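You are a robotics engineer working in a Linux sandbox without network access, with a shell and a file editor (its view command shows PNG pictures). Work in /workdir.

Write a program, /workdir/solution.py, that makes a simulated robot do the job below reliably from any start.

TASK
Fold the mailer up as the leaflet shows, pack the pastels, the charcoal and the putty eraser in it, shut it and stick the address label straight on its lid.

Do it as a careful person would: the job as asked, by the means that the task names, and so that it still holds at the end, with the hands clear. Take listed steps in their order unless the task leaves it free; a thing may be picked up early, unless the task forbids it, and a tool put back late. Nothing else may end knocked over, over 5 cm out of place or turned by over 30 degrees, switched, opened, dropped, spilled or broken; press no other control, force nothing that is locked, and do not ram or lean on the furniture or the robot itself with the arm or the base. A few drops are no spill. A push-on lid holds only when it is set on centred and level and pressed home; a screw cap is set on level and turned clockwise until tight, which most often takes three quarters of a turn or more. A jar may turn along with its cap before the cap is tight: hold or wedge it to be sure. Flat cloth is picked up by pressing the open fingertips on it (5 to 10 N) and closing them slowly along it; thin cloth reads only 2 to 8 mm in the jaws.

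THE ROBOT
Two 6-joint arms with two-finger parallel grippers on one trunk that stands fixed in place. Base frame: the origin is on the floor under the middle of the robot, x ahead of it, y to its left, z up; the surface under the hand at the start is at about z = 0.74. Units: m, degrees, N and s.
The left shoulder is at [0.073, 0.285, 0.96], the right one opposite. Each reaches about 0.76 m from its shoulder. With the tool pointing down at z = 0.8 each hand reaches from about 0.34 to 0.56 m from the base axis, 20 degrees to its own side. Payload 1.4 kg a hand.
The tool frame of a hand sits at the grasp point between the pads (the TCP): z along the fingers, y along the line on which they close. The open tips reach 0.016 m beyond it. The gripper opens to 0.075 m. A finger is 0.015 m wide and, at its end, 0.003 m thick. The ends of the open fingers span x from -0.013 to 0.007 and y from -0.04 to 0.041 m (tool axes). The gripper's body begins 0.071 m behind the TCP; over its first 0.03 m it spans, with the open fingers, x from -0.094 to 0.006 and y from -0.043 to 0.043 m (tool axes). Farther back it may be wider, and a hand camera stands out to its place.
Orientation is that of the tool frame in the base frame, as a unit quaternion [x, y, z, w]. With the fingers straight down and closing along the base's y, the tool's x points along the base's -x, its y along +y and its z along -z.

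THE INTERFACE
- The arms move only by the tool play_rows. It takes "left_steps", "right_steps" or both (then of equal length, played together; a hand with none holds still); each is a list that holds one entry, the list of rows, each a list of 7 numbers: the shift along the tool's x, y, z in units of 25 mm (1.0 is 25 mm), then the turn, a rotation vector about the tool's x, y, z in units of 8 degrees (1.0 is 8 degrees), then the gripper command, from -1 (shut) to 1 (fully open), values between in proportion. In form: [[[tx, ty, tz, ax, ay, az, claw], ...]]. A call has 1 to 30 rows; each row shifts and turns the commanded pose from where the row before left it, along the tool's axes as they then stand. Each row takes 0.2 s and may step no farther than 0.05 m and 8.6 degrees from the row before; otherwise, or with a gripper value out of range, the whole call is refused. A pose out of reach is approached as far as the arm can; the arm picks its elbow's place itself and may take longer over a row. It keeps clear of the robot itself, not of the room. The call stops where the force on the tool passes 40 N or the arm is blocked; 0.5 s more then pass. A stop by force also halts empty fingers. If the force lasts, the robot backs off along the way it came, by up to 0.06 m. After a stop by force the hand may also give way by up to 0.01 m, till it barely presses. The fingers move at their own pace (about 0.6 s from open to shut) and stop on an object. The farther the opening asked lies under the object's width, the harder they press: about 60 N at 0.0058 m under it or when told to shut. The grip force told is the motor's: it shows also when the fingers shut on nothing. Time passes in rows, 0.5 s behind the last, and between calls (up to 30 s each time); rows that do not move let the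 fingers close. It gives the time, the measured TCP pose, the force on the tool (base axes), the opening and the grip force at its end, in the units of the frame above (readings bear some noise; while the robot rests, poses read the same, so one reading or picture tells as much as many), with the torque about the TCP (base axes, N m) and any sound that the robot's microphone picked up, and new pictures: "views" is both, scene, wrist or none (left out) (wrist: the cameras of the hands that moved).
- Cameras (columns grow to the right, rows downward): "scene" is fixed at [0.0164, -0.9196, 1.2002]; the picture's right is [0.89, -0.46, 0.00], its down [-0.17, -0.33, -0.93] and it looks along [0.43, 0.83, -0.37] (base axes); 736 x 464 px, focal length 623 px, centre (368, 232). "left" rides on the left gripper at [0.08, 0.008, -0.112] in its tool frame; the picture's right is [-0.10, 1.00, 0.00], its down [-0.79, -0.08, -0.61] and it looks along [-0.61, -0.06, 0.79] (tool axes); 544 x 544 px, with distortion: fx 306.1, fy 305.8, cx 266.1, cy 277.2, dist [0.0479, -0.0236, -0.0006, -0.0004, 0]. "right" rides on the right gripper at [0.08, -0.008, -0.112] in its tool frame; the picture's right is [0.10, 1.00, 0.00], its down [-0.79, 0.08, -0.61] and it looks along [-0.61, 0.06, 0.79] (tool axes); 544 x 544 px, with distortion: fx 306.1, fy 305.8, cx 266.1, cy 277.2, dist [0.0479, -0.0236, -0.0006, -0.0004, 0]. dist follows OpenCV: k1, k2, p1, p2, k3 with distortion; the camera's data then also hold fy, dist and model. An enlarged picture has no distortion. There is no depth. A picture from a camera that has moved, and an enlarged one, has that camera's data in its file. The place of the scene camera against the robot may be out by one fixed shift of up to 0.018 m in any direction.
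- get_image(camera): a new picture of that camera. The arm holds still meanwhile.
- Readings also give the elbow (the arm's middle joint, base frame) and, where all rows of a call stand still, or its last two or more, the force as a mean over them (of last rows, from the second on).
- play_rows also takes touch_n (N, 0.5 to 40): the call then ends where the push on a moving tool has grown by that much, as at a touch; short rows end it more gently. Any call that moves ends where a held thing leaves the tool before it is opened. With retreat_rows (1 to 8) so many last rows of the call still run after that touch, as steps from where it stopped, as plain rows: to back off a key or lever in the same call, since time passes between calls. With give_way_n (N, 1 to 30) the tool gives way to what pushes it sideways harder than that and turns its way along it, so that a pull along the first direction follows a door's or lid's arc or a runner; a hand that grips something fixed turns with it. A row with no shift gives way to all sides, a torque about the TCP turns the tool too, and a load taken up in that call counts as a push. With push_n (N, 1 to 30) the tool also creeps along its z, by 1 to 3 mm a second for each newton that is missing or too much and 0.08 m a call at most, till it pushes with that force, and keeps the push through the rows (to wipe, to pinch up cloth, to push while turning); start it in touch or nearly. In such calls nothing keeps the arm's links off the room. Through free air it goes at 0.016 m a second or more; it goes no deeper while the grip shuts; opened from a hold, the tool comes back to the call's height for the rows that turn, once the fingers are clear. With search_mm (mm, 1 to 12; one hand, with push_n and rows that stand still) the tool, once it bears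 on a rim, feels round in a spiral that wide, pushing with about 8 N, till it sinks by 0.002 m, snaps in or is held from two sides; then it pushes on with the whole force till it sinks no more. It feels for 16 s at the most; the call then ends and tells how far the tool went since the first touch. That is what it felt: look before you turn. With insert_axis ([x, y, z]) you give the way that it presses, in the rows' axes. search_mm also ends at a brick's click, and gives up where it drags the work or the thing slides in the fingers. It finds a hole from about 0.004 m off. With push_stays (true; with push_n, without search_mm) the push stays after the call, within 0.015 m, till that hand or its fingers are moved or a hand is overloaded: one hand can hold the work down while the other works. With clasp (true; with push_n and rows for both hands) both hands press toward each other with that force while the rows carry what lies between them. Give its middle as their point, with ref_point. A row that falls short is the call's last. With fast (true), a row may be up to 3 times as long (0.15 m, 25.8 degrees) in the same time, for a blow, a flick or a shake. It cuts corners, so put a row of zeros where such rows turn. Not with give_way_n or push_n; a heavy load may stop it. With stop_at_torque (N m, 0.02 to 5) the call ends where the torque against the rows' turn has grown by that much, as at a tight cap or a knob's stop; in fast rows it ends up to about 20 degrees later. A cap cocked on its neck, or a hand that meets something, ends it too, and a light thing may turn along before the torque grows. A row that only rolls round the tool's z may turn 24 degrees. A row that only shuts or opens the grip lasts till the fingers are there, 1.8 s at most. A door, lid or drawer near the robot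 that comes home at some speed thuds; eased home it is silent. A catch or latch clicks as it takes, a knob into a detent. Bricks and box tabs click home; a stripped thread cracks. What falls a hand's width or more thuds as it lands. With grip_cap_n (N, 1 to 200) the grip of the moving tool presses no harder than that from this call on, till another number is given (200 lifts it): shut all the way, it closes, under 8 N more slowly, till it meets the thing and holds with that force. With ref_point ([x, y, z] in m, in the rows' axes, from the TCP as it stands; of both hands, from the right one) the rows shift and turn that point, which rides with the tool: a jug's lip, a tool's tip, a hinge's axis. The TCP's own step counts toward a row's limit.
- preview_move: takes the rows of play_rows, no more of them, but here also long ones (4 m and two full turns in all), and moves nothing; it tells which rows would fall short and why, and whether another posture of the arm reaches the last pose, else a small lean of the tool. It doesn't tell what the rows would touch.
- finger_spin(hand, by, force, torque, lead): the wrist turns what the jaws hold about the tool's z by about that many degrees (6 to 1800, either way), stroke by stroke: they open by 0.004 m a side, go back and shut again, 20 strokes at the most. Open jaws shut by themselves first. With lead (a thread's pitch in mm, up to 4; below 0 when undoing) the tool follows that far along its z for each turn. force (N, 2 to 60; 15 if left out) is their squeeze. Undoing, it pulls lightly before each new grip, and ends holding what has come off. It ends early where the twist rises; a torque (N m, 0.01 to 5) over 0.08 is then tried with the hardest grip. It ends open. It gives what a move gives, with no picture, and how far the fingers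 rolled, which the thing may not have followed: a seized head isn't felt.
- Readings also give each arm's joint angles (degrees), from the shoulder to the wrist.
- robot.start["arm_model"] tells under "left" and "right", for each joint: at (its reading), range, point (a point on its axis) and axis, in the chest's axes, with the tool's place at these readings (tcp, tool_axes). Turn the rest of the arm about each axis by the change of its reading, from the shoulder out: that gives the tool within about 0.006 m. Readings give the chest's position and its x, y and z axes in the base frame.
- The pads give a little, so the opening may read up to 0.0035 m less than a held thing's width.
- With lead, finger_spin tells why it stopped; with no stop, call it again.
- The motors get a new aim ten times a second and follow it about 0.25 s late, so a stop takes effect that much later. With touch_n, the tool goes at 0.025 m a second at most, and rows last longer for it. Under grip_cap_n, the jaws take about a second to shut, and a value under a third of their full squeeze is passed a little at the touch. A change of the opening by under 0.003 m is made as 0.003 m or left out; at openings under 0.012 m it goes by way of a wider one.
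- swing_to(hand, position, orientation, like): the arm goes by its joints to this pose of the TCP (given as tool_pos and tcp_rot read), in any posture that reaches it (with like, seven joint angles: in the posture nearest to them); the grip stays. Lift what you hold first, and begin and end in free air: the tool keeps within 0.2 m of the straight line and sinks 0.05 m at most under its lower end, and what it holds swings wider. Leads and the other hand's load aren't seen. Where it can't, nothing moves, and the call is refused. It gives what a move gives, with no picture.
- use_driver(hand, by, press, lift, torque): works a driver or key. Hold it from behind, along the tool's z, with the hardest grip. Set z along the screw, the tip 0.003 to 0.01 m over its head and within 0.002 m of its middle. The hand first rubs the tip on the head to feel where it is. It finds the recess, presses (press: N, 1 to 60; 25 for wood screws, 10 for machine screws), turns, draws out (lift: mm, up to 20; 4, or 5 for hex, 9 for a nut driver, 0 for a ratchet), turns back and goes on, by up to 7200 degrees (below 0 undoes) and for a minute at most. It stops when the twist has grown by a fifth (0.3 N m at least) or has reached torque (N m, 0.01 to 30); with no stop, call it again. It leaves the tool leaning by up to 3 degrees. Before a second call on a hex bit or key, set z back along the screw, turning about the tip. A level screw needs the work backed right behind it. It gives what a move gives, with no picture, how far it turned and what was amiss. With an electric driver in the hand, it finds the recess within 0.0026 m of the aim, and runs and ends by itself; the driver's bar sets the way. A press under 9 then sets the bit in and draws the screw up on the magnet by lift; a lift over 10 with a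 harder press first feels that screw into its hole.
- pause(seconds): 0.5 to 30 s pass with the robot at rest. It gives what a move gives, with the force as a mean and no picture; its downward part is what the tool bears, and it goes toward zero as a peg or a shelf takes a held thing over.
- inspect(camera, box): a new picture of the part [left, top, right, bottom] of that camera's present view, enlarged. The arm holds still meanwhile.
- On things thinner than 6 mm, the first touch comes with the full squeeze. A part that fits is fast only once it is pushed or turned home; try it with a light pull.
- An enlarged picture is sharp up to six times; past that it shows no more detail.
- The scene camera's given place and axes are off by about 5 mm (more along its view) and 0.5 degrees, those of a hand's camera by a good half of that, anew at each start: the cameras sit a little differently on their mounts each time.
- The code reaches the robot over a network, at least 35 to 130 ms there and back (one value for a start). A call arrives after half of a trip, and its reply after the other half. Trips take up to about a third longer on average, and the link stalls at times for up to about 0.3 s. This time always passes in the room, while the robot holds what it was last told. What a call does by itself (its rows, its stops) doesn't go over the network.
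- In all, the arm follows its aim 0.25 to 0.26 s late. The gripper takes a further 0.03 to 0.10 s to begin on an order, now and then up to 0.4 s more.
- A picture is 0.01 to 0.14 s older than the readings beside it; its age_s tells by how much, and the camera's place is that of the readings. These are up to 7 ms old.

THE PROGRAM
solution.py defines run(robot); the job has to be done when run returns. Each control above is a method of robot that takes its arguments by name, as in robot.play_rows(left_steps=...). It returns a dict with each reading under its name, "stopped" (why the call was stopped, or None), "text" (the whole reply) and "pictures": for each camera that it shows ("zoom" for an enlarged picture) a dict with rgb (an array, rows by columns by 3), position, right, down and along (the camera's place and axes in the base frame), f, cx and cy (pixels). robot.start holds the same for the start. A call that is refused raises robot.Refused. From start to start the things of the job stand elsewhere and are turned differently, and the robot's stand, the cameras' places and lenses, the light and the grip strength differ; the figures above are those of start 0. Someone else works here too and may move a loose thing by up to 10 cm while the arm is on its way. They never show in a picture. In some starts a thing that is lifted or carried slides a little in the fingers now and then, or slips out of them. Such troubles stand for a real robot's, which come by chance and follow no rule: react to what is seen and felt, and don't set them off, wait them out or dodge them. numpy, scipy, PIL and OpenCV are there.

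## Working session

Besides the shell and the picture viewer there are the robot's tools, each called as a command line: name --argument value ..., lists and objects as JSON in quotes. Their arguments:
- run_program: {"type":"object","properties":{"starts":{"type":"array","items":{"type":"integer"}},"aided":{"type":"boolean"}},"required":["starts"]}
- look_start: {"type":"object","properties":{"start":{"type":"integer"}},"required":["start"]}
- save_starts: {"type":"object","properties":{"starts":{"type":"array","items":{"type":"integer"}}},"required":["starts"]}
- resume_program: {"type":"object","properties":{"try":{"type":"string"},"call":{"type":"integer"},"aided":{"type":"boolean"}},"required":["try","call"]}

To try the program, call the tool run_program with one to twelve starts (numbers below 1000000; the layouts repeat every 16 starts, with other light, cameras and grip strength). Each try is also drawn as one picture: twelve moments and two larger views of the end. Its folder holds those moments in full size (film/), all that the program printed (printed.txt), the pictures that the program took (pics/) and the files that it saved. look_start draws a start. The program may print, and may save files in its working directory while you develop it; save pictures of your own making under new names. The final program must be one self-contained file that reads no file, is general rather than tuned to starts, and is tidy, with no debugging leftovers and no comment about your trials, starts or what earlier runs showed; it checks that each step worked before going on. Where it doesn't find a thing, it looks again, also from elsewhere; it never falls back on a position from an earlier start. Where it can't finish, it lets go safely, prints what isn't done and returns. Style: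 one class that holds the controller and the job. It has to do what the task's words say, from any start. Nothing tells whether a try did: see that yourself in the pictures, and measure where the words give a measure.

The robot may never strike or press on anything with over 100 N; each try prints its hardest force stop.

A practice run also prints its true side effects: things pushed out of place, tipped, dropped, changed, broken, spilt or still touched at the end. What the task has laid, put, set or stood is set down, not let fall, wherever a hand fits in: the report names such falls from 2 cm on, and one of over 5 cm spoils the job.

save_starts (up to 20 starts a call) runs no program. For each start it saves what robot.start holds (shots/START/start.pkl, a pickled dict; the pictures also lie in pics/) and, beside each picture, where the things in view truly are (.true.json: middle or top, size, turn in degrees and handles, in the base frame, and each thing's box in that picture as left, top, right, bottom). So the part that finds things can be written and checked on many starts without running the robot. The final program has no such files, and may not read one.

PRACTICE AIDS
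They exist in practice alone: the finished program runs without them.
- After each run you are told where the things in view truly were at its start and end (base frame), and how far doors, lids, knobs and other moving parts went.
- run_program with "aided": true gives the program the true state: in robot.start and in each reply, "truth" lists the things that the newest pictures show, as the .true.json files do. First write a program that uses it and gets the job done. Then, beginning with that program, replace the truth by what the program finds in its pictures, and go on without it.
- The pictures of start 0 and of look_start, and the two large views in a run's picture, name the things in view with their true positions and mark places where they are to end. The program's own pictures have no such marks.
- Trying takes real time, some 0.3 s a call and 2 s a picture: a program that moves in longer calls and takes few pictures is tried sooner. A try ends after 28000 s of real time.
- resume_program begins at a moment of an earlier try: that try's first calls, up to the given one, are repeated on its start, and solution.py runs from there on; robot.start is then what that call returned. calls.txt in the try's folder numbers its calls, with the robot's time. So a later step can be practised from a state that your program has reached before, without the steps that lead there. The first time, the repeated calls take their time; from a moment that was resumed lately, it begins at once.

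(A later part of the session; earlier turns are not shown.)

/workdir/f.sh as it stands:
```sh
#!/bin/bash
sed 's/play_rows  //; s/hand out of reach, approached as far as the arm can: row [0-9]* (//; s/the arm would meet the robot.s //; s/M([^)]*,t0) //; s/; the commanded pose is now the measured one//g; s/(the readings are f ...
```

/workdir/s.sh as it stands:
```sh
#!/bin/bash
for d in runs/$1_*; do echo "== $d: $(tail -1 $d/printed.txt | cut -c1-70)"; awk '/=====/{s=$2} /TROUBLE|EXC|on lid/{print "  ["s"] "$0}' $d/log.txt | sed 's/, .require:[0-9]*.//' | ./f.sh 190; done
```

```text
Trouble: an arm fell short of its aim
Trouble: an arm fell short of its aim
Trouble: an arm fell short of its aim
Trouble: an arm fell short of its aim
The mailer is folded, packed, shut and labelled.

start 126: the program ran to its end; ended at 1390 s after 587 calls; force stops 0; side effects: none; picture: runs/113_start126/film.png
truly, at the start (base frame, m): mailer middle [0.439, 0.079, 0.741], turned -71.0 degrees; pastels middle [0.515, -0.298, 0.757], turned -102.0 degrees; mailer inside top [0.443, 0.08, 0.743], turned -71.0 degrees; charcoal middle [0.442, -0.278, 0.756], turned -108.0 degrees; putty eraser middle [0.378, -0.271, 0.756], turned -97.0 degrees; label middle [0.448, 0.43, 0.815], turned -90.0 degrees; mailer left front ear middle [0.311, 0.162, 0.741], turned to -0.0 degrees (shut 90.0, open 0.0); mailer front wall middle [0.35, 0.047, 0.741], turned to 0.0 degrees (shut 90.0, open 0.0); mailer right front ear middle [0.391, -0.067, 0.741], turned to -0.0 degrees (shut 90.0, open 0.0); mailer left outer wall middle [0.395, 0.205, 0.741], turned to -0.0 degrees (shut 90.0, open 0.0); mailer left wall top middle [0.382, 0.242, 0.741], turned to 0.0 degrees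 (shut 90.0, open 0.0); mailer left inner wall middle [0.369, 0.278, 0.741], turned to 0.0 degrees (shut 90.0, open 0.0); mailer right outer wall middle [0.483, -0.048, 0.741], turned to -0.0 degrees (shut 90.0, open 0.0); mailer right wall top middle [0.496, -0.084, 0.741], turned to 0.0 degrees (shut 90.0, open 0.0); mailer left back ear middle [0.487, 0.224, 0.741], turned to 0.0 degrees (shut 90.0, open 0.0); mailer right inner wall middle [0.509, -0.12, 0.741], turned to 0.0 degrees (shut 90.0, open 0.0)
truly, at the end (base frame, m): label middle [0.387, 0.029, 0.815], turned -102.0 degrees; picking board middle [0.452, -0.28, 0.744], turned -105.0 degrees; label feeder middle [0.474, 0.43, 0.777], turned -90.0 degrees; mailer left wall top middle [0.412, 0.13, 0.813], turned to 87.8 degrees (shut 90.0, open 0.0); mailer left inner wall middle [0.411, 0.127, 0.778], turned to 91.6 degrees (shut 90.0, open 0.0); mailer right wall top middle [0.368, -0.055, 0.813], turned to 89.2 degrees (shut 90.0, open 0.0); mailer right outer wall middle [0.368, -0.058, 0.777], turned to 89.6 degrees (shut 90.0, open 0.0); mailer front wall middle [0.332, 0.051, 0.777], turned to 89.4 degrees (shut 90.0, open 0.0); mailer lid middle [0.391, 0.038, 0.81], turned to 91.4 degrees (shut 90.0, open 0.0); mailer right lid wing middle [0.372, -0.048, 0.784], turned to 89.2 degrees (shut 90.0, open 0.0); mailer back wall middle [0.447, 0.024, 0.777], turned to 90.9 degrees (shut 90.0, open 0.0); folded orange t-shirt middle [0.472, 0.635, 0.771], turned -89.0 degrees; folded orange t-shirt middle [0.481, 0.628, 0.75], turned -91.0 degrees; mailer leaflet middle [0.729, -0.285, 0.873], turned -90.0 degrees
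truly, parts that move: mailer left front ear turns from 90 (shut) to 0 (open) degrees: -0 at the start, -55.2 to 152.2 on the way, 89.5 at the end; mailer front wall turns from 90 (shut) to 0 (open) degrees: 0 at the start, 0 to 154.1 on the way, 89.4 at the end; mailer right front ear turns from 90 (shut) to 0 (open) degrees: -0 at the start, -55.2 to 139 on the way, 89.5 at the end; mailer left outer wall turns from 90 (shut) to 0 (open) degrees: -0 at the start, -0.9 to 90 on the way, 89.6 at the end; mailer left wall top turns from 90 (shut) to 0 (open) degrees: 0 at the start, -0.2 to 98.8 on the way, 87.8 at the end; mailer left inner wall turns from 90 (shut) to 0 (open) degrees: 0 at the start, 0 to 108 on the way, 91.6 at the end; mailer right outer wall turns from 90 (shut) to 0 (open) degrees: -0 at the start, -0 to 90.3 on the way, 89.6 at the end; mailer right wall top turns from 90 (shut) to 0 (open) degrees: 0 at the start, -0.1 to 99.1 on the way, 89.2 at the end
The mailer is folded, packed, shut and labelled.

start 129: the program ran to its end; ended at 1463 s after 617 calls; force stops 0; side effects: none; picture: runs/113_start129/film.png
truly, at the start (base frame, m): mailer middle [0.401, 0.117, 0.741], turned -88.0 degrees; pastels middle [0.435, -0.28, 0.757], turned -111.0 degrees; mailer inside top [0.405, 0.117, 0.743], turned -88.0 degrees; charcoal middle [0.366, -0.25, 0.756], turned -117.0 degrees; putty eraser middle [0.304, -0.233, 0.756], turned -106.0 degrees; label middle [0.348, 0.48, 0.815], turned -90.0 degrees; mailer front wall middle [0.307, 0.114, 0.741], turned to 0.0 degrees (shut 90.0, open 0.0); mailer left front ear middle [0.304, 0.235, 0.741], turned to -0.0 degrees (shut 90.0, open 0.0); mailer right inner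 wall middle [0.409, -0.094, 0.741], turned to 0.0 degrees (shut 90.0, open 0.0); mailer right front ear middle [0.313, -0.007, 0.741], turned to -0.0 degrees (shut 90.0, open 0.0); mailer right wall top middle [0.408, -0.055, 0.741], turned to 0.0 degrees (shut 90.0, open 0.0); picking board middle [0.376, -0.254, 0.744], turned -114.0 degrees; mailer left outer wall middle [0.396, 0.251, 0.741], turned to -0.0 degrees (shut 90.0, open 0.0); mailer right outer wall middle [0.406, -0.017, 0.741], turned to -0.0 degrees (shut 90.0, open 0.0); mailer left wall top middle [0.395, 0.29, 0.741], turned to 0.0 degrees (shut 90.0, open 0.0); mailer back wall middle [0.496, 0.121, 0.741], turned to -0.0 degrees (shut 90.0, open 0.0)
truly, at the end (base frame, m): label middle [0.394, 0.038, 0.812], turned -102.0 degrees; label feeder middle [0.374, 0.48, 0.777], turned -90.0 degrees; picking board middle [0.375, -0.254, 0.744], turned -114.0 degrees; mailer left wall top middle [0.417, 0.138, 0.813], turned to 85.4 degrees (shut 90.0, open 0.0); mailer left inner wall middle [0.416, 0.134, 0.778], turned to 94.0 degrees (shut 90.0, open 0.0); mailer right wall top middle [0.372, -0.047, 0.813], turned to 89.1 degrees (shut 90.0, open 0.0); mailer front wall middle [0.337, 0.059, 0.777], turned to 89.4 degrees (shut 90.0, open 0.0); mailer lid middle [0.395, 0.045, 0.81], turned to 91.5 degrees (shut 90.0, open 0.0); mailer right outer wall middle [0.371, -0.05, 0.777], turned to 89.6 degrees (shut 90.0, open 0.0); mailer leaflet middle [0.629, -0.235, 0.873], turned -90.0 degrees; mailer right lid wing middle [0.376, -0.04, 0.784], turned to 89.2 degrees (shut 90.0, open 0.0); mailer back wall middle [0.451, 0.032, 0.777], turned to 90.8 degrees (shut 90.0, open 0.0); folded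 orange t-shirt middle [0.372, 0.685, 0.771], turned -89.0 degrees; folded orange t-shirt middle [0.381, 0.678, 0.75], turned -91.0 degrees
truly, parts that move: mailer front wall turns from 90 (shut) to 0 (open) degrees: 0 at the start, 0 to 154.6 on the way, 89.4 at the end; mailer left front ear turns from 90 (shut) to 0 (open) degrees: -0 at the start, -57 to 146.5 on the way, 89.5 at the end; mailer right inner wall turns from 90 (shut) to 0 (open) degrees: 0 at the start, 0 to 109.7 on the way, 90.4 at the end; mailer right front ear turns from 90 (shut) to 0 (open) degrees: -0 at the start, -57 to 136 on the way, 89.5 at the end; mailer right wall top turns from 90 (shut) to 0 (open) degrees: 0 at the start, -0.5 to 99.3 on the way, 89.1 at the end; mailer left outer wall turns from 90 (shut) to 0 (open) degrees: -0 at the start, -0.1 to 90.3 on the way, 89.6 at the end; mailer right outer wall turns from 90 (shut) to 0 (open) degrees: -0 at the start, -0.1 to 90.3 on the way, 89.6 at the end; mailer left wall top turns from 90 (shut) to 0 (open) degrees: 0 at the start, -0.4 to 98.7 on the way, 85.4 at the end
Trouble: the fingers don't hold the putty eraser
The mailer is folded, packed, shut and labelled.

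start 130: the program ran to its end; ended at 1395 s after 596 calls; force stops 0; side effects: none; picture: runs/113_start130/film.png
truly, at the start (base frame, m): mailer middle [0.336, -0.048, 0.741], turned -62.0 degrees; pastels middle [0.386, -0.415, 0.757], turned -84.0 degrees; mailer inside top [0.34, -0.046, 0.743], turned -62.0 degrees; charcoal middle [0.311, -0.418, 0.756], turned -90.0 degrees; putty eraser middle [0.248, -0.431, 0.756], turned -79.0 degrees; label middle [0.348, 0.28, 0.815], turned -90.0 degrees; mailer left front ear middle [0.197, 0.015, 0.741], turned to -0.0 degrees (shut 90.0, open 0.0); mailer front wall middle [0.253, -0.093, 0.741], turned to 0.0 degrees (shut 90.0, open 0.0); picking board middle [0.321, -0.418, 0.744], turned -87.0 degrees; mailer left outer wall middle [0.273, 0.07, 0.741], turned to -0.0 degrees (shut 90.0, open 0.0); mailer left wall top middle [0.254, 0.104, 0.741], turned to 0.0 degrees (shut 90.0, open 0.0); mailer right inner wall middle [0.436, -0.234, 0.741], turned to 0.0 degrees (shut 90.0, open 0.0); mailer right front ear middle [0.312, -0.199, 0.741], turned to -0.0 degrees (shut 90.0, open 0.0); mailer right wall top middle [0.418, -0.2, 0.741], turned to 0.0 degrees (shut 90.0, open 0.0); mailer left back ear middle [0.361, 0.103, 0.741], turned to 0.0 degrees (shut 90.0, open 0.0); mailer back wall middle [0.42, -0.003, 0.741], turned to -0.0 degrees (shut 90.0, open 0.0)
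truly, at the end (base frame, m): mailer middle [0.379, 0.045, 0.741], turned -102.0 degrees; label middle [0.379, 0.04, 0.812], turned -102.0 degrees; label feeder middle [0.374, 0.28, 0.777], turned -90.0 degrees; picking board middle [0.322, -0.418, 0.744], turned -87.0 degrees; folded orange t-shirt middle [0.372, 0.485, 0.771], turned -89.0 degrees; folded orange t-shirt middle [0.381, 0.478, 0.75], turned -91.0 degrees; mailer left wall top middle [0.398, 0.138, 0.813], turned to 87.8 degrees (shut 90.0, open 0.0); mailer left front ear middle [0.365, 0.144, 0.776], turned to 89.5 degrees (shut 90.0, open 0.0); mailer left outer wall middle [0.398, 0.141, 0.777], turned to 89.6 degrees (shut 90.0, open 0.0); mailer left lid wing middle [0.397, 0.13, 0.784], turned to 89.2 degrees (shut 90.0, open 0.0); mailer left inner wall middle [0.397, 0.134, 0.778], turned to 91.6 degrees (shut 90.0, open 0.0); mailer right wall top middle [0.36, -0.049, 0.813], turned to 86.9 degrees (shut 90.0, open 0.0); mailer lid middle [0.379, 0.045, 0.81], turned to 91.5 degrees (shut 90.0, open 0.0); mailer front wall middle [0.32, 0.057, 0.777], turned to 89.4 degrees (shut 90.0, open 0.0); mailer right outer wall middle [0.359, -0.052, 0.777], turned to 89.6 degrees (shut 90.0, open 0.0); mailer leaflet middle [0.629, -0.435, 0.873], turned -90.0 degrees
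truly, parts that move: mailer left front ear turns from 90 (shut) to 0 (open) degrees: -0 at the start, -56.2 to 138.3 on the way, 89.5 at the end; mailer front wall turns from 90 (shut) to 0 (open) degrees: 0 at the start, 0 to 154.4 on the way, 89.4 at the end; mailer left outer wall turns from 90 (shut) to 0 (open) degrees: -0 at the start, -0 to 90.3 on the way, 89.6 at the end; mailer left wall top turns from 90 (shut) to 0 (open) degrees: 0 at the start, -0.2 to 99.3 on the way, 87.8 at the end; mailer right inner wall turns from 90 (shut) to 0 (open) degrees: 0 at the start, 0 to 107.2 on the way, 92.6 at the end; mailer right front ear turns from 90 (shut) to 0 (open) degrees: -0 at the start, -56.2 to 149.9 on the way, 89.5 at the end; mailer right wall top turns from 90 (shut) to 0 (open) degrees: 0 at the start, -0.6 to 99.3 on the way, 86.9 at the end; mailer left back ear turns from 90 (shut) to 0 (open) degrees: 0 at the start, -18.9 to 140.3 on the way, 89.5 at the end
The mailer is folded, packed, shut and labelled.

start 131: the program ran to its end; ended at 1396 s after 599 calls; force stops 0; side effects: none; picture: runs/113_start131/film.png
truly, at the start (base frame, m): mailer middle [0.345, 0.098, 0.741], turned -106.0 degrees; pastels middle [0.501, -0.347, 0.757], turned -96.0 degrees; mailer inside top [0.349, 0.097, 0.743], turned -106.0 degrees; charcoal middle [0.427, -0.336, 0.756], turned -102.0 degrees; putty eraser middle [0.362, -0.336, 0.756], turned -91.0 degrees; label middle [0.398, 0.43, 0.815], turned -90.0 degrees; mailer front wall middle [0.255, 0.124, 0.741], turned to 0.0 degrees (shut 90.0, open 0.0); mailer right inner wall middle [0.286, -0.105, 0.741], turned to 0.0 degrees (shut 90.0, open 0.0); mailer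 back wall middle [0.436, 0.071, 0.741], turned to -0.0 degrees (shut 90.0, open 0.0); mailer left front ear middle [0.29, 0.24, 0.741], turned to -0.0 degrees (shut 90.0, open 0.0); mailer left outer wall middle [0.383, 0.226, 0.741], turned to -0.0 degrees (shut 90.0, open 0.0); mailer right wall top middle [0.297, -0.068, 0.741], turned to 0.0 degrees (shut 90.0, open 0.0); mailer right front ear middle [0.222, 0.007, 0.741], turned to -0.0 degrees (shut 90.0, open 0.0); mailer right outer wall middle [0.308, -0.031, 0.741], turned to -0.0 degrees (shut 90.0, open 0.0); mailer left back ear middle [0.469, 0.188, 0.741], turned to 0.0 degrees (shut 90.0, open 0.0); mailer left wall top middle [0.394, 0.264, 0.741], turned to 0.0 degrees (shut 90.0, open 0.0)
truly, at the end (base frame, m): label middle [0.386, 0.041, 0.812], turned -102.0 degrees; label feeder middle [0.424, 0.43, 0.777], turned -90.0 degrees; picking board middle [0.436, -0.337, 0.744], turned -99.0 degrees; mailer left wall top middle [0.405, 0.131, 0.813], turned to 85.8 degrees (shut 90.0, open 0.0); mailer left outer wall middle [0.406, 0.135, 0.777], turned to 89.6 degrees (shut 90.0, open 0.0); mailer left inner wall middle [0.405, 0.128, 0.778], turned to 93.6 degrees (shut 90.0, open 0.0); mailer right wall top middle [0.363, -0.054, 0.813], turned to 89.5 degrees (shut 90.0, open 0.0); mailer front wall middle [0.326, 0.052, 0.777], turned to 89.4 degrees (shut 90.0, open 0.0); mailer lid middle [0.385, 0.039, 0.81], turned to 91.5 degrees (shut 90.0, open 0.0); mailer right outer wall middle [0.362, -0.057, 0.777], turned to 89.6 degrees (shut 90.0, open 0.0); mailer right lid wing middle [0.367, -0.047, 0.784], turned to 89.2 degrees (shut 90.0, open 0.0); folded orange t-shirt middle [0.422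, 0.635, 0.771], turned -89.0 degrees; folded orange t-shirt middle [0.431, 0.628, 0.75], turned -91.0 degrees; mailer back wall middle [0.441, 0.026, 0.777], turned to 90.8 degrees (shut 90.0, open 0.0); mailer leaflet middle [0.693, -0.28, 0.873], turned -93.0 degrees
truly, parts that move: mailer front wall turns from 90 (shut) to 0 (open) degrees: 0 at the start, 0 to 153.4 on the way, 89.4 at the end; mailer right inner wall turns from 90 (shut) to 0 (open) degrees: 0 at the start, 0 to 110.3 on the way, 89.9 at the end; mailer back wall turns from 90 (shut) to 0 (open) degrees: -0 at the start, -0 to 145.9 on the way, 90.8 at the end; mailer left front ear turns from 90 (shut) to 0 (open) degrees: -0 at the start, -52.9 to 155.3 on the way, 89.5 at the end; mailer left outer wall turns from 90 (shut) to 0 (open) degrees: -0 at the start, -0.2 to 90.3 on the way, 89.6 at the end; mailer right wall top turns from 90 (shut) to 0 (open) degrees: 0 at the start, -0.1 to 99 on the way, 89.5 at the end; mailer right front ear turns from 90 (shut) to 0 (open) degrees: -0 at the start, -52.9 to 136.2 on the way, 89.5 at the end; mailer right outer wall turns from 90 (shut) to 0 (open) degrees: -0 at the start, -0 to 90.3 on the way, 89.6 at the end
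The mailer is folded, packed, shut and labelled.

start 133: the program ran to its end; ended at 1448 s after 613 calls; force stops 0; side effects: none; picture: runs/113_start133/film.png
truly, at the start (base frame, m): mailer middle [0.252, 0.032, 0.741], turned -72.0 degrees; pastels middle [0.391, -0.285, 0.757], turned -67.0 degrees; mailer inside top [0.256, 0.033, 0.743], turned -72.0 degrees; charcoal middle [0.32, -0.311, 0.756], turned -73.0 degrees; putty eraser middle [0.263, -0.342, 0.756], turned -62.0 degrees; label middle [0.298, 0.38, 0.815], turned -90.0 degrees; mailer back wall middle [0.342, 0.062, 0.741], turned to -0.0 degrees (shut 90.0, open 0.0); mailer right inner wall middle [0.318, -0.168, 0.741], turned to 0.0 degrees (shut 90.0, open 0.0); mailer right wall top middle [0.306, -0.132, 0.741], turned to 0.0 degrees (shut 90.0, open 0.0); picking board middle [0.329, -0.307, 0.744], turned -70.0 degrees; mailer left back ear middle [0.302, 0.177, 0.741], turned to 0.0 degrees (shut 90.0, open 0.0); mailer lid middle [0.43, 0.091, 0.741], turned to -0.0 degrees (shut 90.0, open 0.0); mailer right outer wall middle [0.294, -0.095, 0.741], turned to -0.0 degrees (shut 90.0, open 0.0); mailer left lid wing middle [0.394, 0.199, 0.741], turned to 0.0 degrees (shut 90.0, open 0.0); mailer left outer wall middle [0.21, 0.159, 0.741], turned to -0.0 degrees (shut 90.0, open 0.0); mailer right back ear middle [0.378, -0.054, 0.741], turned to 0.0 degrees (shut 90.0, open 0.0)
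truly, at the end (base frame, m): mailer middle [0.385, 0.047, 0.741], turned -102.0 degrees; label middle [0.386, 0.047, 0.812], turned -101.0 degrees; label feeder middle [0.324, 0.38, 0.777], turned -90.0 degrees; picking board middle [0.337, -0.325, 0.744], turned -78.0 degrees; mailer left wall top middle [0.405, 0.14, 0.813], turned to 84.9 degrees (shut 90.0, open 0.0); mailer left front ear middle [0.373, 0.147, 0.776], turned to 89.5 degrees (shut 90.0, open 0.0); mailer left outer wall middle [0.406, 0.143, 0.777], turned to 89.6 degrees (shut 90.0, open 0.0); mailer left lid wing middle [0.405, 0.132, 0.784], turned to 89.2 degrees (shut 90.0, open 0.0); mailer left inner wall middle [0.404, 0.136, 0.778], turned to 94.5 degrees (shut 90.0, open 0.0); mailer leaflet middle [0.584, -0.333, 0.873], turned -91.0 degrees; folded orange t-shirt middle [0.322, 0.585, 0.771], turned -89.0 degrees; folded orange t-shirt middle [0.331, 0.578, 0.75], turned -91.0 degrees; mailer right wall top middle [0.365, -0.046, 0.813], turned to 89.0 degrees (shut 90.0, open 0.0); mailer front wall middle [0.327, 0.059, 0.777], turned to 89.3 degrees (shut 90.0, open 0.0); mailer lid middle [0.385, 0.047, 0.81], turned to 91.3 degrees (shut 90.0, open 0.0); mailer right outer wall middle [0.364, -0.05, 0.777], turned to 89.6 degrees (shut 90.0, open 0.0)
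truly, parts that move: mailer back wall turns from 90 (shut) to 0 (open) degrees: -0 at the start, -0 to 146.9 on the way, 91 at the end; mailer right inner wall turns from 90 (shut) to 0 (open) degrees: 0 at the start, -0.1 to 109.3 on the way, 90.4 at the end; mailer right wall top turns from 90 (shut) to 0 (open) degrees: 0 at the start, -0.4 to 99.2 on the way, 89 at the end; mailer left back ear turns from 90 (shut) to 0 (open) degrees: 0 at the start, -12.2 to 140.5 on the way, 89.5 at the end; mailer lid turns from 90 (shut) to 0 (open) degrees: -0 at the start, -44.5 to 91.5 on the way, 91.3 at the end; mailer right outer wall turns from 90 (shut) to 0 (open) degrees: -0 at the start, -0.1 to 90.3 on the way, 89.6 at the end; mailer left lid wing turns from 90 (shut) to 0 (open) degrees: 0 at the start, -0.6 to 148.2 on the way, 89.2 at the end; mailer left outer wall turns from 90 (shut) to 0 (open) degrees: -0 at the start, -0.5 to 90.1 on the way, 89.6 at the end
The mailer is folded, packed, shut and labelled.

start 135: the program ran to its end; ended at 1332 s after 579 calls; force stops 0; side effects: none; picture: runs/113_start135/film.png
truly, at the start (base frame, m): mailer middle [0.454, -0.063, 0.741], turned -57.0 degrees; pastels middle [0.541, -0.469, 0.757], turned -108.0 degrees; mailer inside top [0.458, -0.061, 0.743], turned -57.0 degrees; charcoal middle [0.471, -0.442, 0.756], turned -114.0 degrees; putty eraser middle [0.408, -0.429, 0.756], turned -103.0 degrees; label middle [0.448, 0.33, 0.815], turned -90.0 degrees; label feeder middle [0.474, 0.33, 0.777], turned -90.0 degrees; folded orange t-shirt middle [0.472, 0.535, 0.771], turned -89.0 degrees; folded orange t-shirt middle [0.481, 0.528, 0.75], turned -91.0 degrees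; mailer left inner wall middle [0.34, 0.115, 0.741], turned to 0.0 degrees (shut 90.0, open 0.0); picking board middle [0.48, -0.446, 0.744], turned -111.0 degrees; mailer left wall top middle [0.361, 0.083, 0.741], turned to 0.0 degrees (shut 90.0, open 0.0); mailer left back ear middle [0.467, 0.09, 0.741], turned to 0.0 degrees (shut 90.0, open 0.0); mailer left outer wall middle [0.382, 0.05, 0.741], turned to -0.0 degrees (shut 90.0, open 0.0); mailer left lid wing middle [0.551, 0.134, 0.741], turned to 0.0 degrees (shut 90.0, open 0.0); mailer left front ear middle [0.31, -0.011, 0.741], turned to -0.0 degrees (shut 90.0, open 0.0)
truly, at the end (base frame, m): mailer middle [0.383, 0.049, 0.741], turned -102.0 degrees; label middle [0.384, 0.047, 0.812], turned -101.0 degrees; label feeder middle [0.474, 0.33, 0.777], turned -90.0 degrees; mailer left wall top middle [0.403, 0.142, 0.813], turned to 89.1 degrees (shut 90.0, open 0.0); mailer left outer wall middle [0.403, 0.145, 0.777], turned to 89.6 degrees (shut 90.0, open 0.0); picking board middle [0.48, -0.446, 0.744], turned -111.0 degrees; folded orange t-shirt middle [0.472, 0.535, 0.771], turned -89.0 degrees; mailer right wall top middle [0.364, -0.045, 0.813], turned to 86.4 degrees (shut 90.0, open 0.0); folded orange t-shirt middle [0.481, 0.528, 0.75], turned -91.0 degrees; mailer lid middle [0.384, 0.048, 0.81], turned to 91.5 degrees (shut 90.0, open 0.0); mailer front wall middle [0.325, 0.061, 0.777], turned to 89.4 degrees (shut 90.0, open 0.0); mailer tuck flap middle [0.328, 0.06, 0.776], turned to 88.1 degrees (shut 90.0, open 0.0); mailer right outer wall middle [0.364, -0.048, 0.777], turned to 89.6 degrees (shut 90.0, open 0.0); mailer right inner wall middle [0.365, -0.041, 0.778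], turned to 93.0 degrees (shut 90.0, open 0.0); mailer right lid wing middle [0.367, -0.037, 0.784], turned to 89.2 degrees (shut 90.0, open 0.0); mailer back wall middle [0.441, 0.037, 0.777], turned to 90.8 degrees (shut 90.0, open 0.0)
truly, parts that move: mailer left inner wall turns from 90 (shut) to 0 (open) degrees: 0 at the start, 0 to 107.4 on the way, 90.3 at the end; mailer left wall top turns from 90 (shut) to 0 (open) degrees: 0 at the start, -1.2 to 98.7 on the way, 89.1 at the end; mailer left back ear turns from 90 (shut) to 0 (open) degrees: 0 at the start, -19.4 to 141.1 on the way, 89.5 at the end; mailer left outer wall turns from 90 (shut) to 0 (open) degrees: -0 at the start, -0.1 to 90.2 on the way, 89.6 at the end; mailer left lid wing turns from 90 (shut) to 0 (open) degrees: 0 at the start, -0.2 to 146.3 on the way, 89.2 at the end; mailer left front ear turns from 90 (shut) to 0 (open) degrees: -0 at the start, -51 to 142.8 on the way, 89.5 at the end; mailer right front ear turns from 90 (shut) to 0 (open) degrees: -0 at the start, -51 to 146.6 on the way, 89.5 at the end; mailer front wall turns from 90 (shut) to 0 (open) degrees: 0 at the start, 0 to 152.9 on the way, 89.4 at the end
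The mailer is folded, packed, shut and labelled.

start 136: the program ran to its end; ended at 1480 s after 630 calls; force stops 0; side effects: none; picture: runs/113_start136/film.png
truly, at the start (base frame, m): mailer middle [0.415, 0.09, 0.741], turned -90.0 degrees; pastels middle [0.46, -0.344, 0.757], turned -123.0 degrees; mailer inside top [0.419, 0.09, 0.743], turned -90.0 degrees; charcoal middle [0.399, -0.3, 0.756], turned -129.0 degrees; putty eraser middle [0.341, -0.271, 0.756], turned -118.0 degrees; label middle [0.398, 0.43, 0.815], turned -90.0 degrees; mailer right front ear middle [0.323, -0.031, 0.741], turned to -0.0 degrees (shut 90.0, open 0.0); mailer right inner wall middle [0.416, -0.121, 0.741], turned to 0.0 degrees (shut 90.0, open 0.0); mailer right wall top middle [0.416, -0.083, 0.741], turned to 0.0 degrees (shut 90.0, open 0.0); mailer right outer wall middle [0.416, -0.044, 0.741], turned to -0.0 degrees (shut 90.0, open 0.0); mailer front wall middle [0.321, 0.09, 0.741], turned to 0.0 degrees (shut 90.0, open 0.0); mailer left front ear middle [0.322, 0.212, 0.741], turned to -0.0 degrees (shut 90.0, open 0.0); picking board middle [0.407, -0.306, 0.744], turned -126.0 degrees; mailer left outer wall middle [0.415, 0.224, 0.741], turned to -0.0 degrees (shut 90.0, open 0.0); mailer right back ear middle [0.509, -0.031, 0.741], turned to 0.0 degrees (shut 90.0, open 0.0); mailer left wall top middle [0.415, 0.263, 0.741], turned to 0.0 degrees (shut 90.0, open 0.0)
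truly, at the end (base frame, m): label middle [0.372, 0.043, 0.813], turned -103.0 degrees; label feeder middle [0.424, 0.43, 0.777], turned -90.0 degrees; picking board middle [0.407, -0.306, 0.744], turned -126.0 degrees; mailer left wall top middle [0.4, 0.143, 0.813], turned to 87.2 degrees (shut 90.0, open 0.0); mailer left inner wall middle [0.399, 0.139, 0.778], turned to 92.2 degrees (shut 90.0, open 0.0); mailer lid middle [0.378, 0.05, 0.81], turned to 91.5 degrees (shut 90.0, open 0.0); mailer front wall middle [0.319, 0.065, 0.777], turned to 89.4 degrees (shut 90.0, open 0.0); mailer right wall top middle [0.354, -0.042, 0.813], turned to 85.9 degrees (shut 90.0, open 0.0); mailer right outer wall middle [0.354, -0.045, 0.777], turned to 89.6 degrees (shut 90.0, open 0.0); mailer right lid wing middle [0.358, -0.035, 0.784], turned to 89.2 degrees (shut 90.0, open 0.0); folded orange t-shirt middle [0.422, 0.635, 0.771], turned -89.0 degrees; folded orange t-shirt middle [0.431, 0.628, 0.75], turned -91.0 degrees; mailer back wall middle [0.434, 0.037, 0.777], turned to 90.8 degrees (shut 90.0, open 0.0); mailer leaflet middle [0.679, -0.285, 0.873], turned -90.0 degrees
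truly, parts that move: mailer right front ear turns from 90 (shut) to 0 (open) degrees: -0 at the start, -47.8 to 138.9 on the way, 89.5 at the end; mailer right inner wall turns from 90 (shut) to 0 (open) degrees: 0 at the start, 0 to 110.3 on the way, 93.5 at the end; mailer right wall top turns from 90 (shut) to 0 (open) degrees: 0 at the start, -0.1 to 99.3 on the way, 85.9 at the end; mailer right outer wall turns from 90 (shut) to 0 (open) degrees: -0 at the start, -0.1 to 90.3 on the way, 89.6 at the end; mailer front wall turns from 90 (shut) to 0 (open) degrees: 0 at the start, 0 to 151.9 on the way, 89.4 at the end; mailer left front ear turns from 90 (shut) to 0 (open) degrees: -0 at the start, -47.8 to 149.7 on the way, 89.5 at the end; mailer left outer wall turns from 90 (shut) to 0 (open) degrees: -0 at the start, -0.5 to 90.3 on the way, 89.6 at the end; mailer right back ear turns from 90 (shut) to 0 (open) degrees: 0 at the start, -18.4 to 148.9 on the way, 89.5 at the end
Trouble: the right side's tabs haven't clicked home
The mailer is folded, packed, shut and labelled.

start 138: the program ran to its end; ended at 1417 s after 601 calls; force stops 0; side effects: none; picture: runs/113_start138/film.png
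truly, at the start (base frame, m): mailer middle [0.3, 0.011, 0.741], turned -95.0 degrees; pastels middle [0.39, -0.435, 0.757], turned -91.0 degrees; mailer inside top [0.304, 0.011, 0.743], turned -95.0 degrees; charcoal middle [0.315, -0.43, 0.756], turned -97.0 degrees; putty eraser middle [0.251, -0.436, 0.756], turned -86.0 degrees; label middle [0.298, 0.33, 0.815], turned -90.0 degrees; label feeder middle [0.324, 0.33, 0.777], turned -90.0 degrees; picking board middle [0.325, -0.431, 0.744], turned -94.0 degrees; folded orange t-shirt middle [0.322, 0.535, 0.771], turned -89.0 degrees; mailer left inner wall middle [0.317, 0.221, 0.741], turned to 0.0 degrees (shut 90.0, open 0.0); folded orange t-shirt middle [0.331, 0.528, 0.75], turned -91.0 degrees; mailer left wall top middle [0.314, 0.183, 0.741], turned to 0.0 degrees (shut 90.0, open 0.0); mailer leaflet middle [0.579, -0.385, 0.873], turned -90.0 degrees; mailer right inner wall middle [0.283, -0.199, 0.741], turned to 0.0 degrees (shut 90.0, open 0.0); mailer left outer wall middle [0.311, 0.145, 0.741], turned to -0.0 degrees (shut 90.0, open 0.0); mailer right wall top middle [0.286, -0.161, 0.741], turned to 0.0 degrees (shut 90.0, open 0.0)
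truly, at the end (base frame, m): mailer middle [0.389, 0.041, 0.741], turned -101.0 degrees; label middle [0.39, 0.041, 0.812], turned -101.0 degrees; label feeder middle [0.324, 0.33, 0.777], turned -90.0 degrees; picking board middle [0.325, -0.431, 0.744], turned -94.0 degrees; mailer left wall top middle [0.407, 0.134, 0.813], turned to 87.1 degrees (shut 90.0, open 0.0); folded orange t-shirt middle [0.322, 0.535, 0.771], turned -89.0 degrees; mailer left front ear middle [0.375, 0.14, 0.776], turned to 89.5 degrees (shut 90.0, open 0.0); folded orange t-shirt middle [0.331, 0.528, 0.75], turned -91.0 degrees; mailer left outer wall middle [0.408, 0.137, 0.777], turned to 89.6 degrees (shut 90.0, open 0.0); mailer left lid wing middle [0.407, 0.126, 0.784], turned to 89.2 degrees (shut 90.0, open 0.0); mailer left inner wall middle [0.407, 0.13, 0.778], turned to 92.3 degrees (shut 90.0, open 0.0); mailer leaflet middle [0.583, -0.384, 0.873], turned -91.0 degrees; mailer right wall top middle [0.37, -0.053, 0.813], turned to 89.3 degrees (shut 90.0, open 0.0); mailer front wall middle [0.331, 0.052, 0.777], turned to 89.4 degrees (shut 90.0, open 0.0); mailer lid middle [0.389, 0.041, 0.81], turned to 91.5 degrees (shut 90.0, open 0.0); mailer right outer wall middle [0.37, -0.056, 0.777], turned to 89.6 degrees (shut 90.0, open 0.0)
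truly, parts that move: mailer left inner wall turns from 90 (shut) to 0 (open) degrees: 0 at the start, 0 to 111.6 on the way, 92.3 at the end; mailer left wall top turns from 90 (shut) to 0 (open) degrees: 0 at the start, -1.4 to 98 on the way, 87.1 at the end; mailer right inner wall turns from 90 (shut) to 0 (open) degrees: 0 at the start, 0 to 107.7 on the way, 90.1 at the end; mailer left outer wall turns from 90 (shut) to 0 (open) degrees: -0 at the start, -0.5 to 90.1 on the way, 89.6 at the end; mailer right wall top turns from 90 (shut) to 0 (open) degrees: 0 at the start, -0.4 to 98.9 on the way, 89.3 at the end; mailer left back ear turns from 90 (shut) to 0 (open) degrees: 0 at the start, -13.5 to 144.1 on the way, 89.5 at the end; mailer left front ear turns from 90 (shut) to 0 (open) degrees: -0 at the start, -60.1 to 142.2 on the way, 89.5 at the end; mailer left lid wing turns from 90 (shut) to 0 (open) degrees: 0 at the start, -1.3 to 148.4 on the way, 89.2 at the end
The mailer is folded, packed, shut and labelled.

start 142: the program ran to its end; ended at 1372 s after 594 calls; force stops 0; side effects: none; picture: runs/113_start142/film.png
truly, at the start (base frame, m): mailer middle [0.439, 0.079, 0.741], turned -71.0 degrees; pastels middle [0.515, -0.298, 0.757], turned -102.0 degrees; mailer inside top [0.443, 0.08, 0.743], turned -71.0 degrees; charcoal middle [0.442, -0.278, 0.756], turned -108.0 degrees; putty eraser middle [0.378, -0.271, 0.756], turned -97.0 degrees; label middle [0.448, 0.43, 0.815], turned -90.0 degrees; picking board middle [0.452, -0.281, 0.744], turned -105.0 degrees; mailer right front ear middle [0.391, -0.067, 0.741], turned to -0.0 degrees (shut 90.0, open 0.0); mailer left front ear middle [0.311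, 0.162, 0.741], turned to -0.0 degrees (shut 90.0, open 0.0); mailer front wall middle [0.35, 0.047, 0.741], turned to 0.0 degrees (shut 90.0, open 0.0); mailer right inner wall middle [0.509, -0.12, 0.741], turned to 0.0 degrees (shut 90.0, open 0.0); mailer right wall top middle [0.496, -0.084, 0.741], turned to 0.0 degrees (shut 90.0, open 0.0); mailer right outer wall middle [0.483, -0.048, 0.741], turned to -0.0 degrees (shut 90.0, open 0.0); mailer left outer wall middle [0.395, 0.205, 0.741], turned to -0.0 degrees (shut 90.0, open 0.0); mailer left wall top middle [0.382, 0.242, 0.741], turned to 0.0 degrees (shut 90.0, open 0.0); mailer left inner wall middle [0.369, 0.278, 0.741], turned to 0.0 degrees (shut 90.0, open 0.0)
truly, at the end (base frame, m): label middle [0.381, 0.034, 0.813], turned -103.0 degrees; label feeder middle [0.474, 0.43, 0.777], turned -90.0 degrees; picking board middle [0.452, -0.28, 0.744], turned -105.0 degrees; mailer left wall top middle [0.406, 0.132, 0.813], turned to 86.1 degrees (shut 90.0, open 0.0); mailer left inner wall middle [0.405, 0.128, 0.778], turned to 93.3 degrees (shut 90.0, open 0.0); mailer right wall top middle [0.363, -0.054, 0.813], turned to 89.7 degrees (shut 90.0, open 0.0); mailer front wall middle [0.327, 0.053, 0.777], turned to 89.4 degrees (shut 90.0, open 0.0); mailer lid middle [0.385, 0.039, 0.81], turned to 91.5 degrees (shut 90.0, open 0.0); mailer right outer wall middle [0.362, -0.057, 0.777], turned to 89.6 degrees (shut 90.0, open 0.0); mailer right lid wing middle [0.366, -0.046, 0.784], turned to 89.2 degrees (shut 90.0, open 0.0); mailer back wall middle [0.441, 0.026, 0.777], turned to 90.8 degrees (shut 90.0, open 0.0); folded orange t-shirt middle [0.472, 0.635, 0.771], turned -89.0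 degrees; folded orange t-shirt middle [0.481, 0.628, 0.75], turned -91.0 degrees; mailer leaflet middle [0.729, -0.285, 0.873], turned -90.0 degrees
truly, parts that move: mailer right front ear turns from 90 (shut) to 0 (open) degrees: -0 at the start, -53.4 to 138 on the way, 89.5 at the end; mailer left front ear turns from 90 (shut) to 0 (open) degrees: -0 at the start, -53.4 to 149.5 on the way, 89.5 at the end; mailer front wall turns from 90 (shut) to 0 (open) degrees: 0 at the start, 0 to 153.5 on the way, 89.4 at the end; mailer right inner wall turns from 90 (shut) to 0 (open) degrees: 0 at the start, 0 to 107.8 on the way, 89.8 at the end; mailer right wall top turns from 90 (shut) to 0 (open) degrees: 0 at the start, 0 to 99.2 on the way, 89.7 at the end; mailer right outer wall turns from 90 (shut) to 0 (open) degrees: -0 at the start, -0 to 90.3 on the way, 89.6 at the end; mailer left outer wall turns from 90 (shut) to 0 (open) degrees: -0 at the start, -0.4 to 90.2 on the way, 89.6 at the end; mailer left wall top turns from 90 (shut) to 0 (open) degrees: 0 at the start, 0 to 98.6 on the way, 86.1 at the end
Trouble: the camera has lost the pastels
The mailer is folded, packed, shut and labelled.
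```

```bash
cd /workdir && ./s.sh 113 | grep -v "on lid"
```

```text
== runs/113_start120: The mailer is folded, packed, shut and labelled.
  [2] 51 TROUBLE stopped in row 1 (left hand): the force on the tool passed its limit at 40 N  ['front_wall:1312', 'pry:1107', 'jaws:878', 'move:827', 'after_halt:840']
== runs/113_start121: The mailer is folded, packed, shut and labelled.
== runs/113_start124: The mailer is folded, packed, shut and labelled.
  [7] 311 TROUBLE an arm is halted time and again ['side:1542', 'side_wall:1506', 'raise_side:1464', 'glide:865', 'move:830', 'move:830', 'move:830', 'move:828']
  [7] 313 TROUBLE an arm fell short of its aim ['let_go:1963', 'stand_back:1950', 'withdraw:1170', 'move:830', 'move:827', 'after_halt:845']
  [7] 314 TROUBLE an arm fell short of its aim ['let_go:1963', 'stand_back:1950', 'withdraw:1170', 'move:827', 'after_halt:845']
  [7] 318 TROUBLE an arm is halted time and again ['side_view:940', 'glide:865', 'move:830', 'move:830', 'move:830', 'move:828']
  [7] 319 TROUBLE an arm fell short of its aim ['look_again:1974', 'park:887', 'glide:865', 'move:827', 'after_halt:845']
  [7] 322 TROUBLE an arm fell short of its aim ['side:1528', 'clamp:1264', 'settle:900', 'move:827', 'after_halt:845']
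  [7] 323 TROUBLE an arm fell short of its aim ['let_go:1963', 'stand_back:1950', 'withdraw:1170', 'move:827', 'after_halt:845']
  [7] 324 TROUBLE an arm fell short of its aim ['let_go:1963', 'stand_back:1950', 'withdraw:1170', 'move:827', 'after_halt:845']
  [7] 326 TROUBLE an arm fell short of its aim ['side_view:940', 'glide:865', 'move:830', 'move:827', 'after_halt:845']
== runs/113_start126: The mailer is folded, packed, shut and labelled.
== runs/113_start129: The mailer is folded, packed, shut and labelled.
  [11] 404 TROUBLE the fingers don't hold the putty eraser ['pack:1818', 'put_in:1799', 'check_hold:1794']
== runs/113_start130: The mailer is folded, packed, shut and labelled.
== runs/113_start131: The mailer is folded, packed, shut and labelled.
== runs/113_start133: The mailer is folded, packed, shut and labelled.
== runs/113_start135: The mailer is folded, packed, shut and labelled.
== runs/113_start136: The mailer is folded, packed, shut and labelled.
  [7] 314 TROUBLE the right side's tabs haven't clicked home ['side:1552']
== runs/113_start138: The mailer is folded, packed, shut and labelled.
== runs/113_start142: The mailer is folded, packed, shut and labelled.
  [10] 349 TROUBLE the camera has lost the pastels ['pack:1818', 'put_in:1796', 'take_hold:1751']
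```

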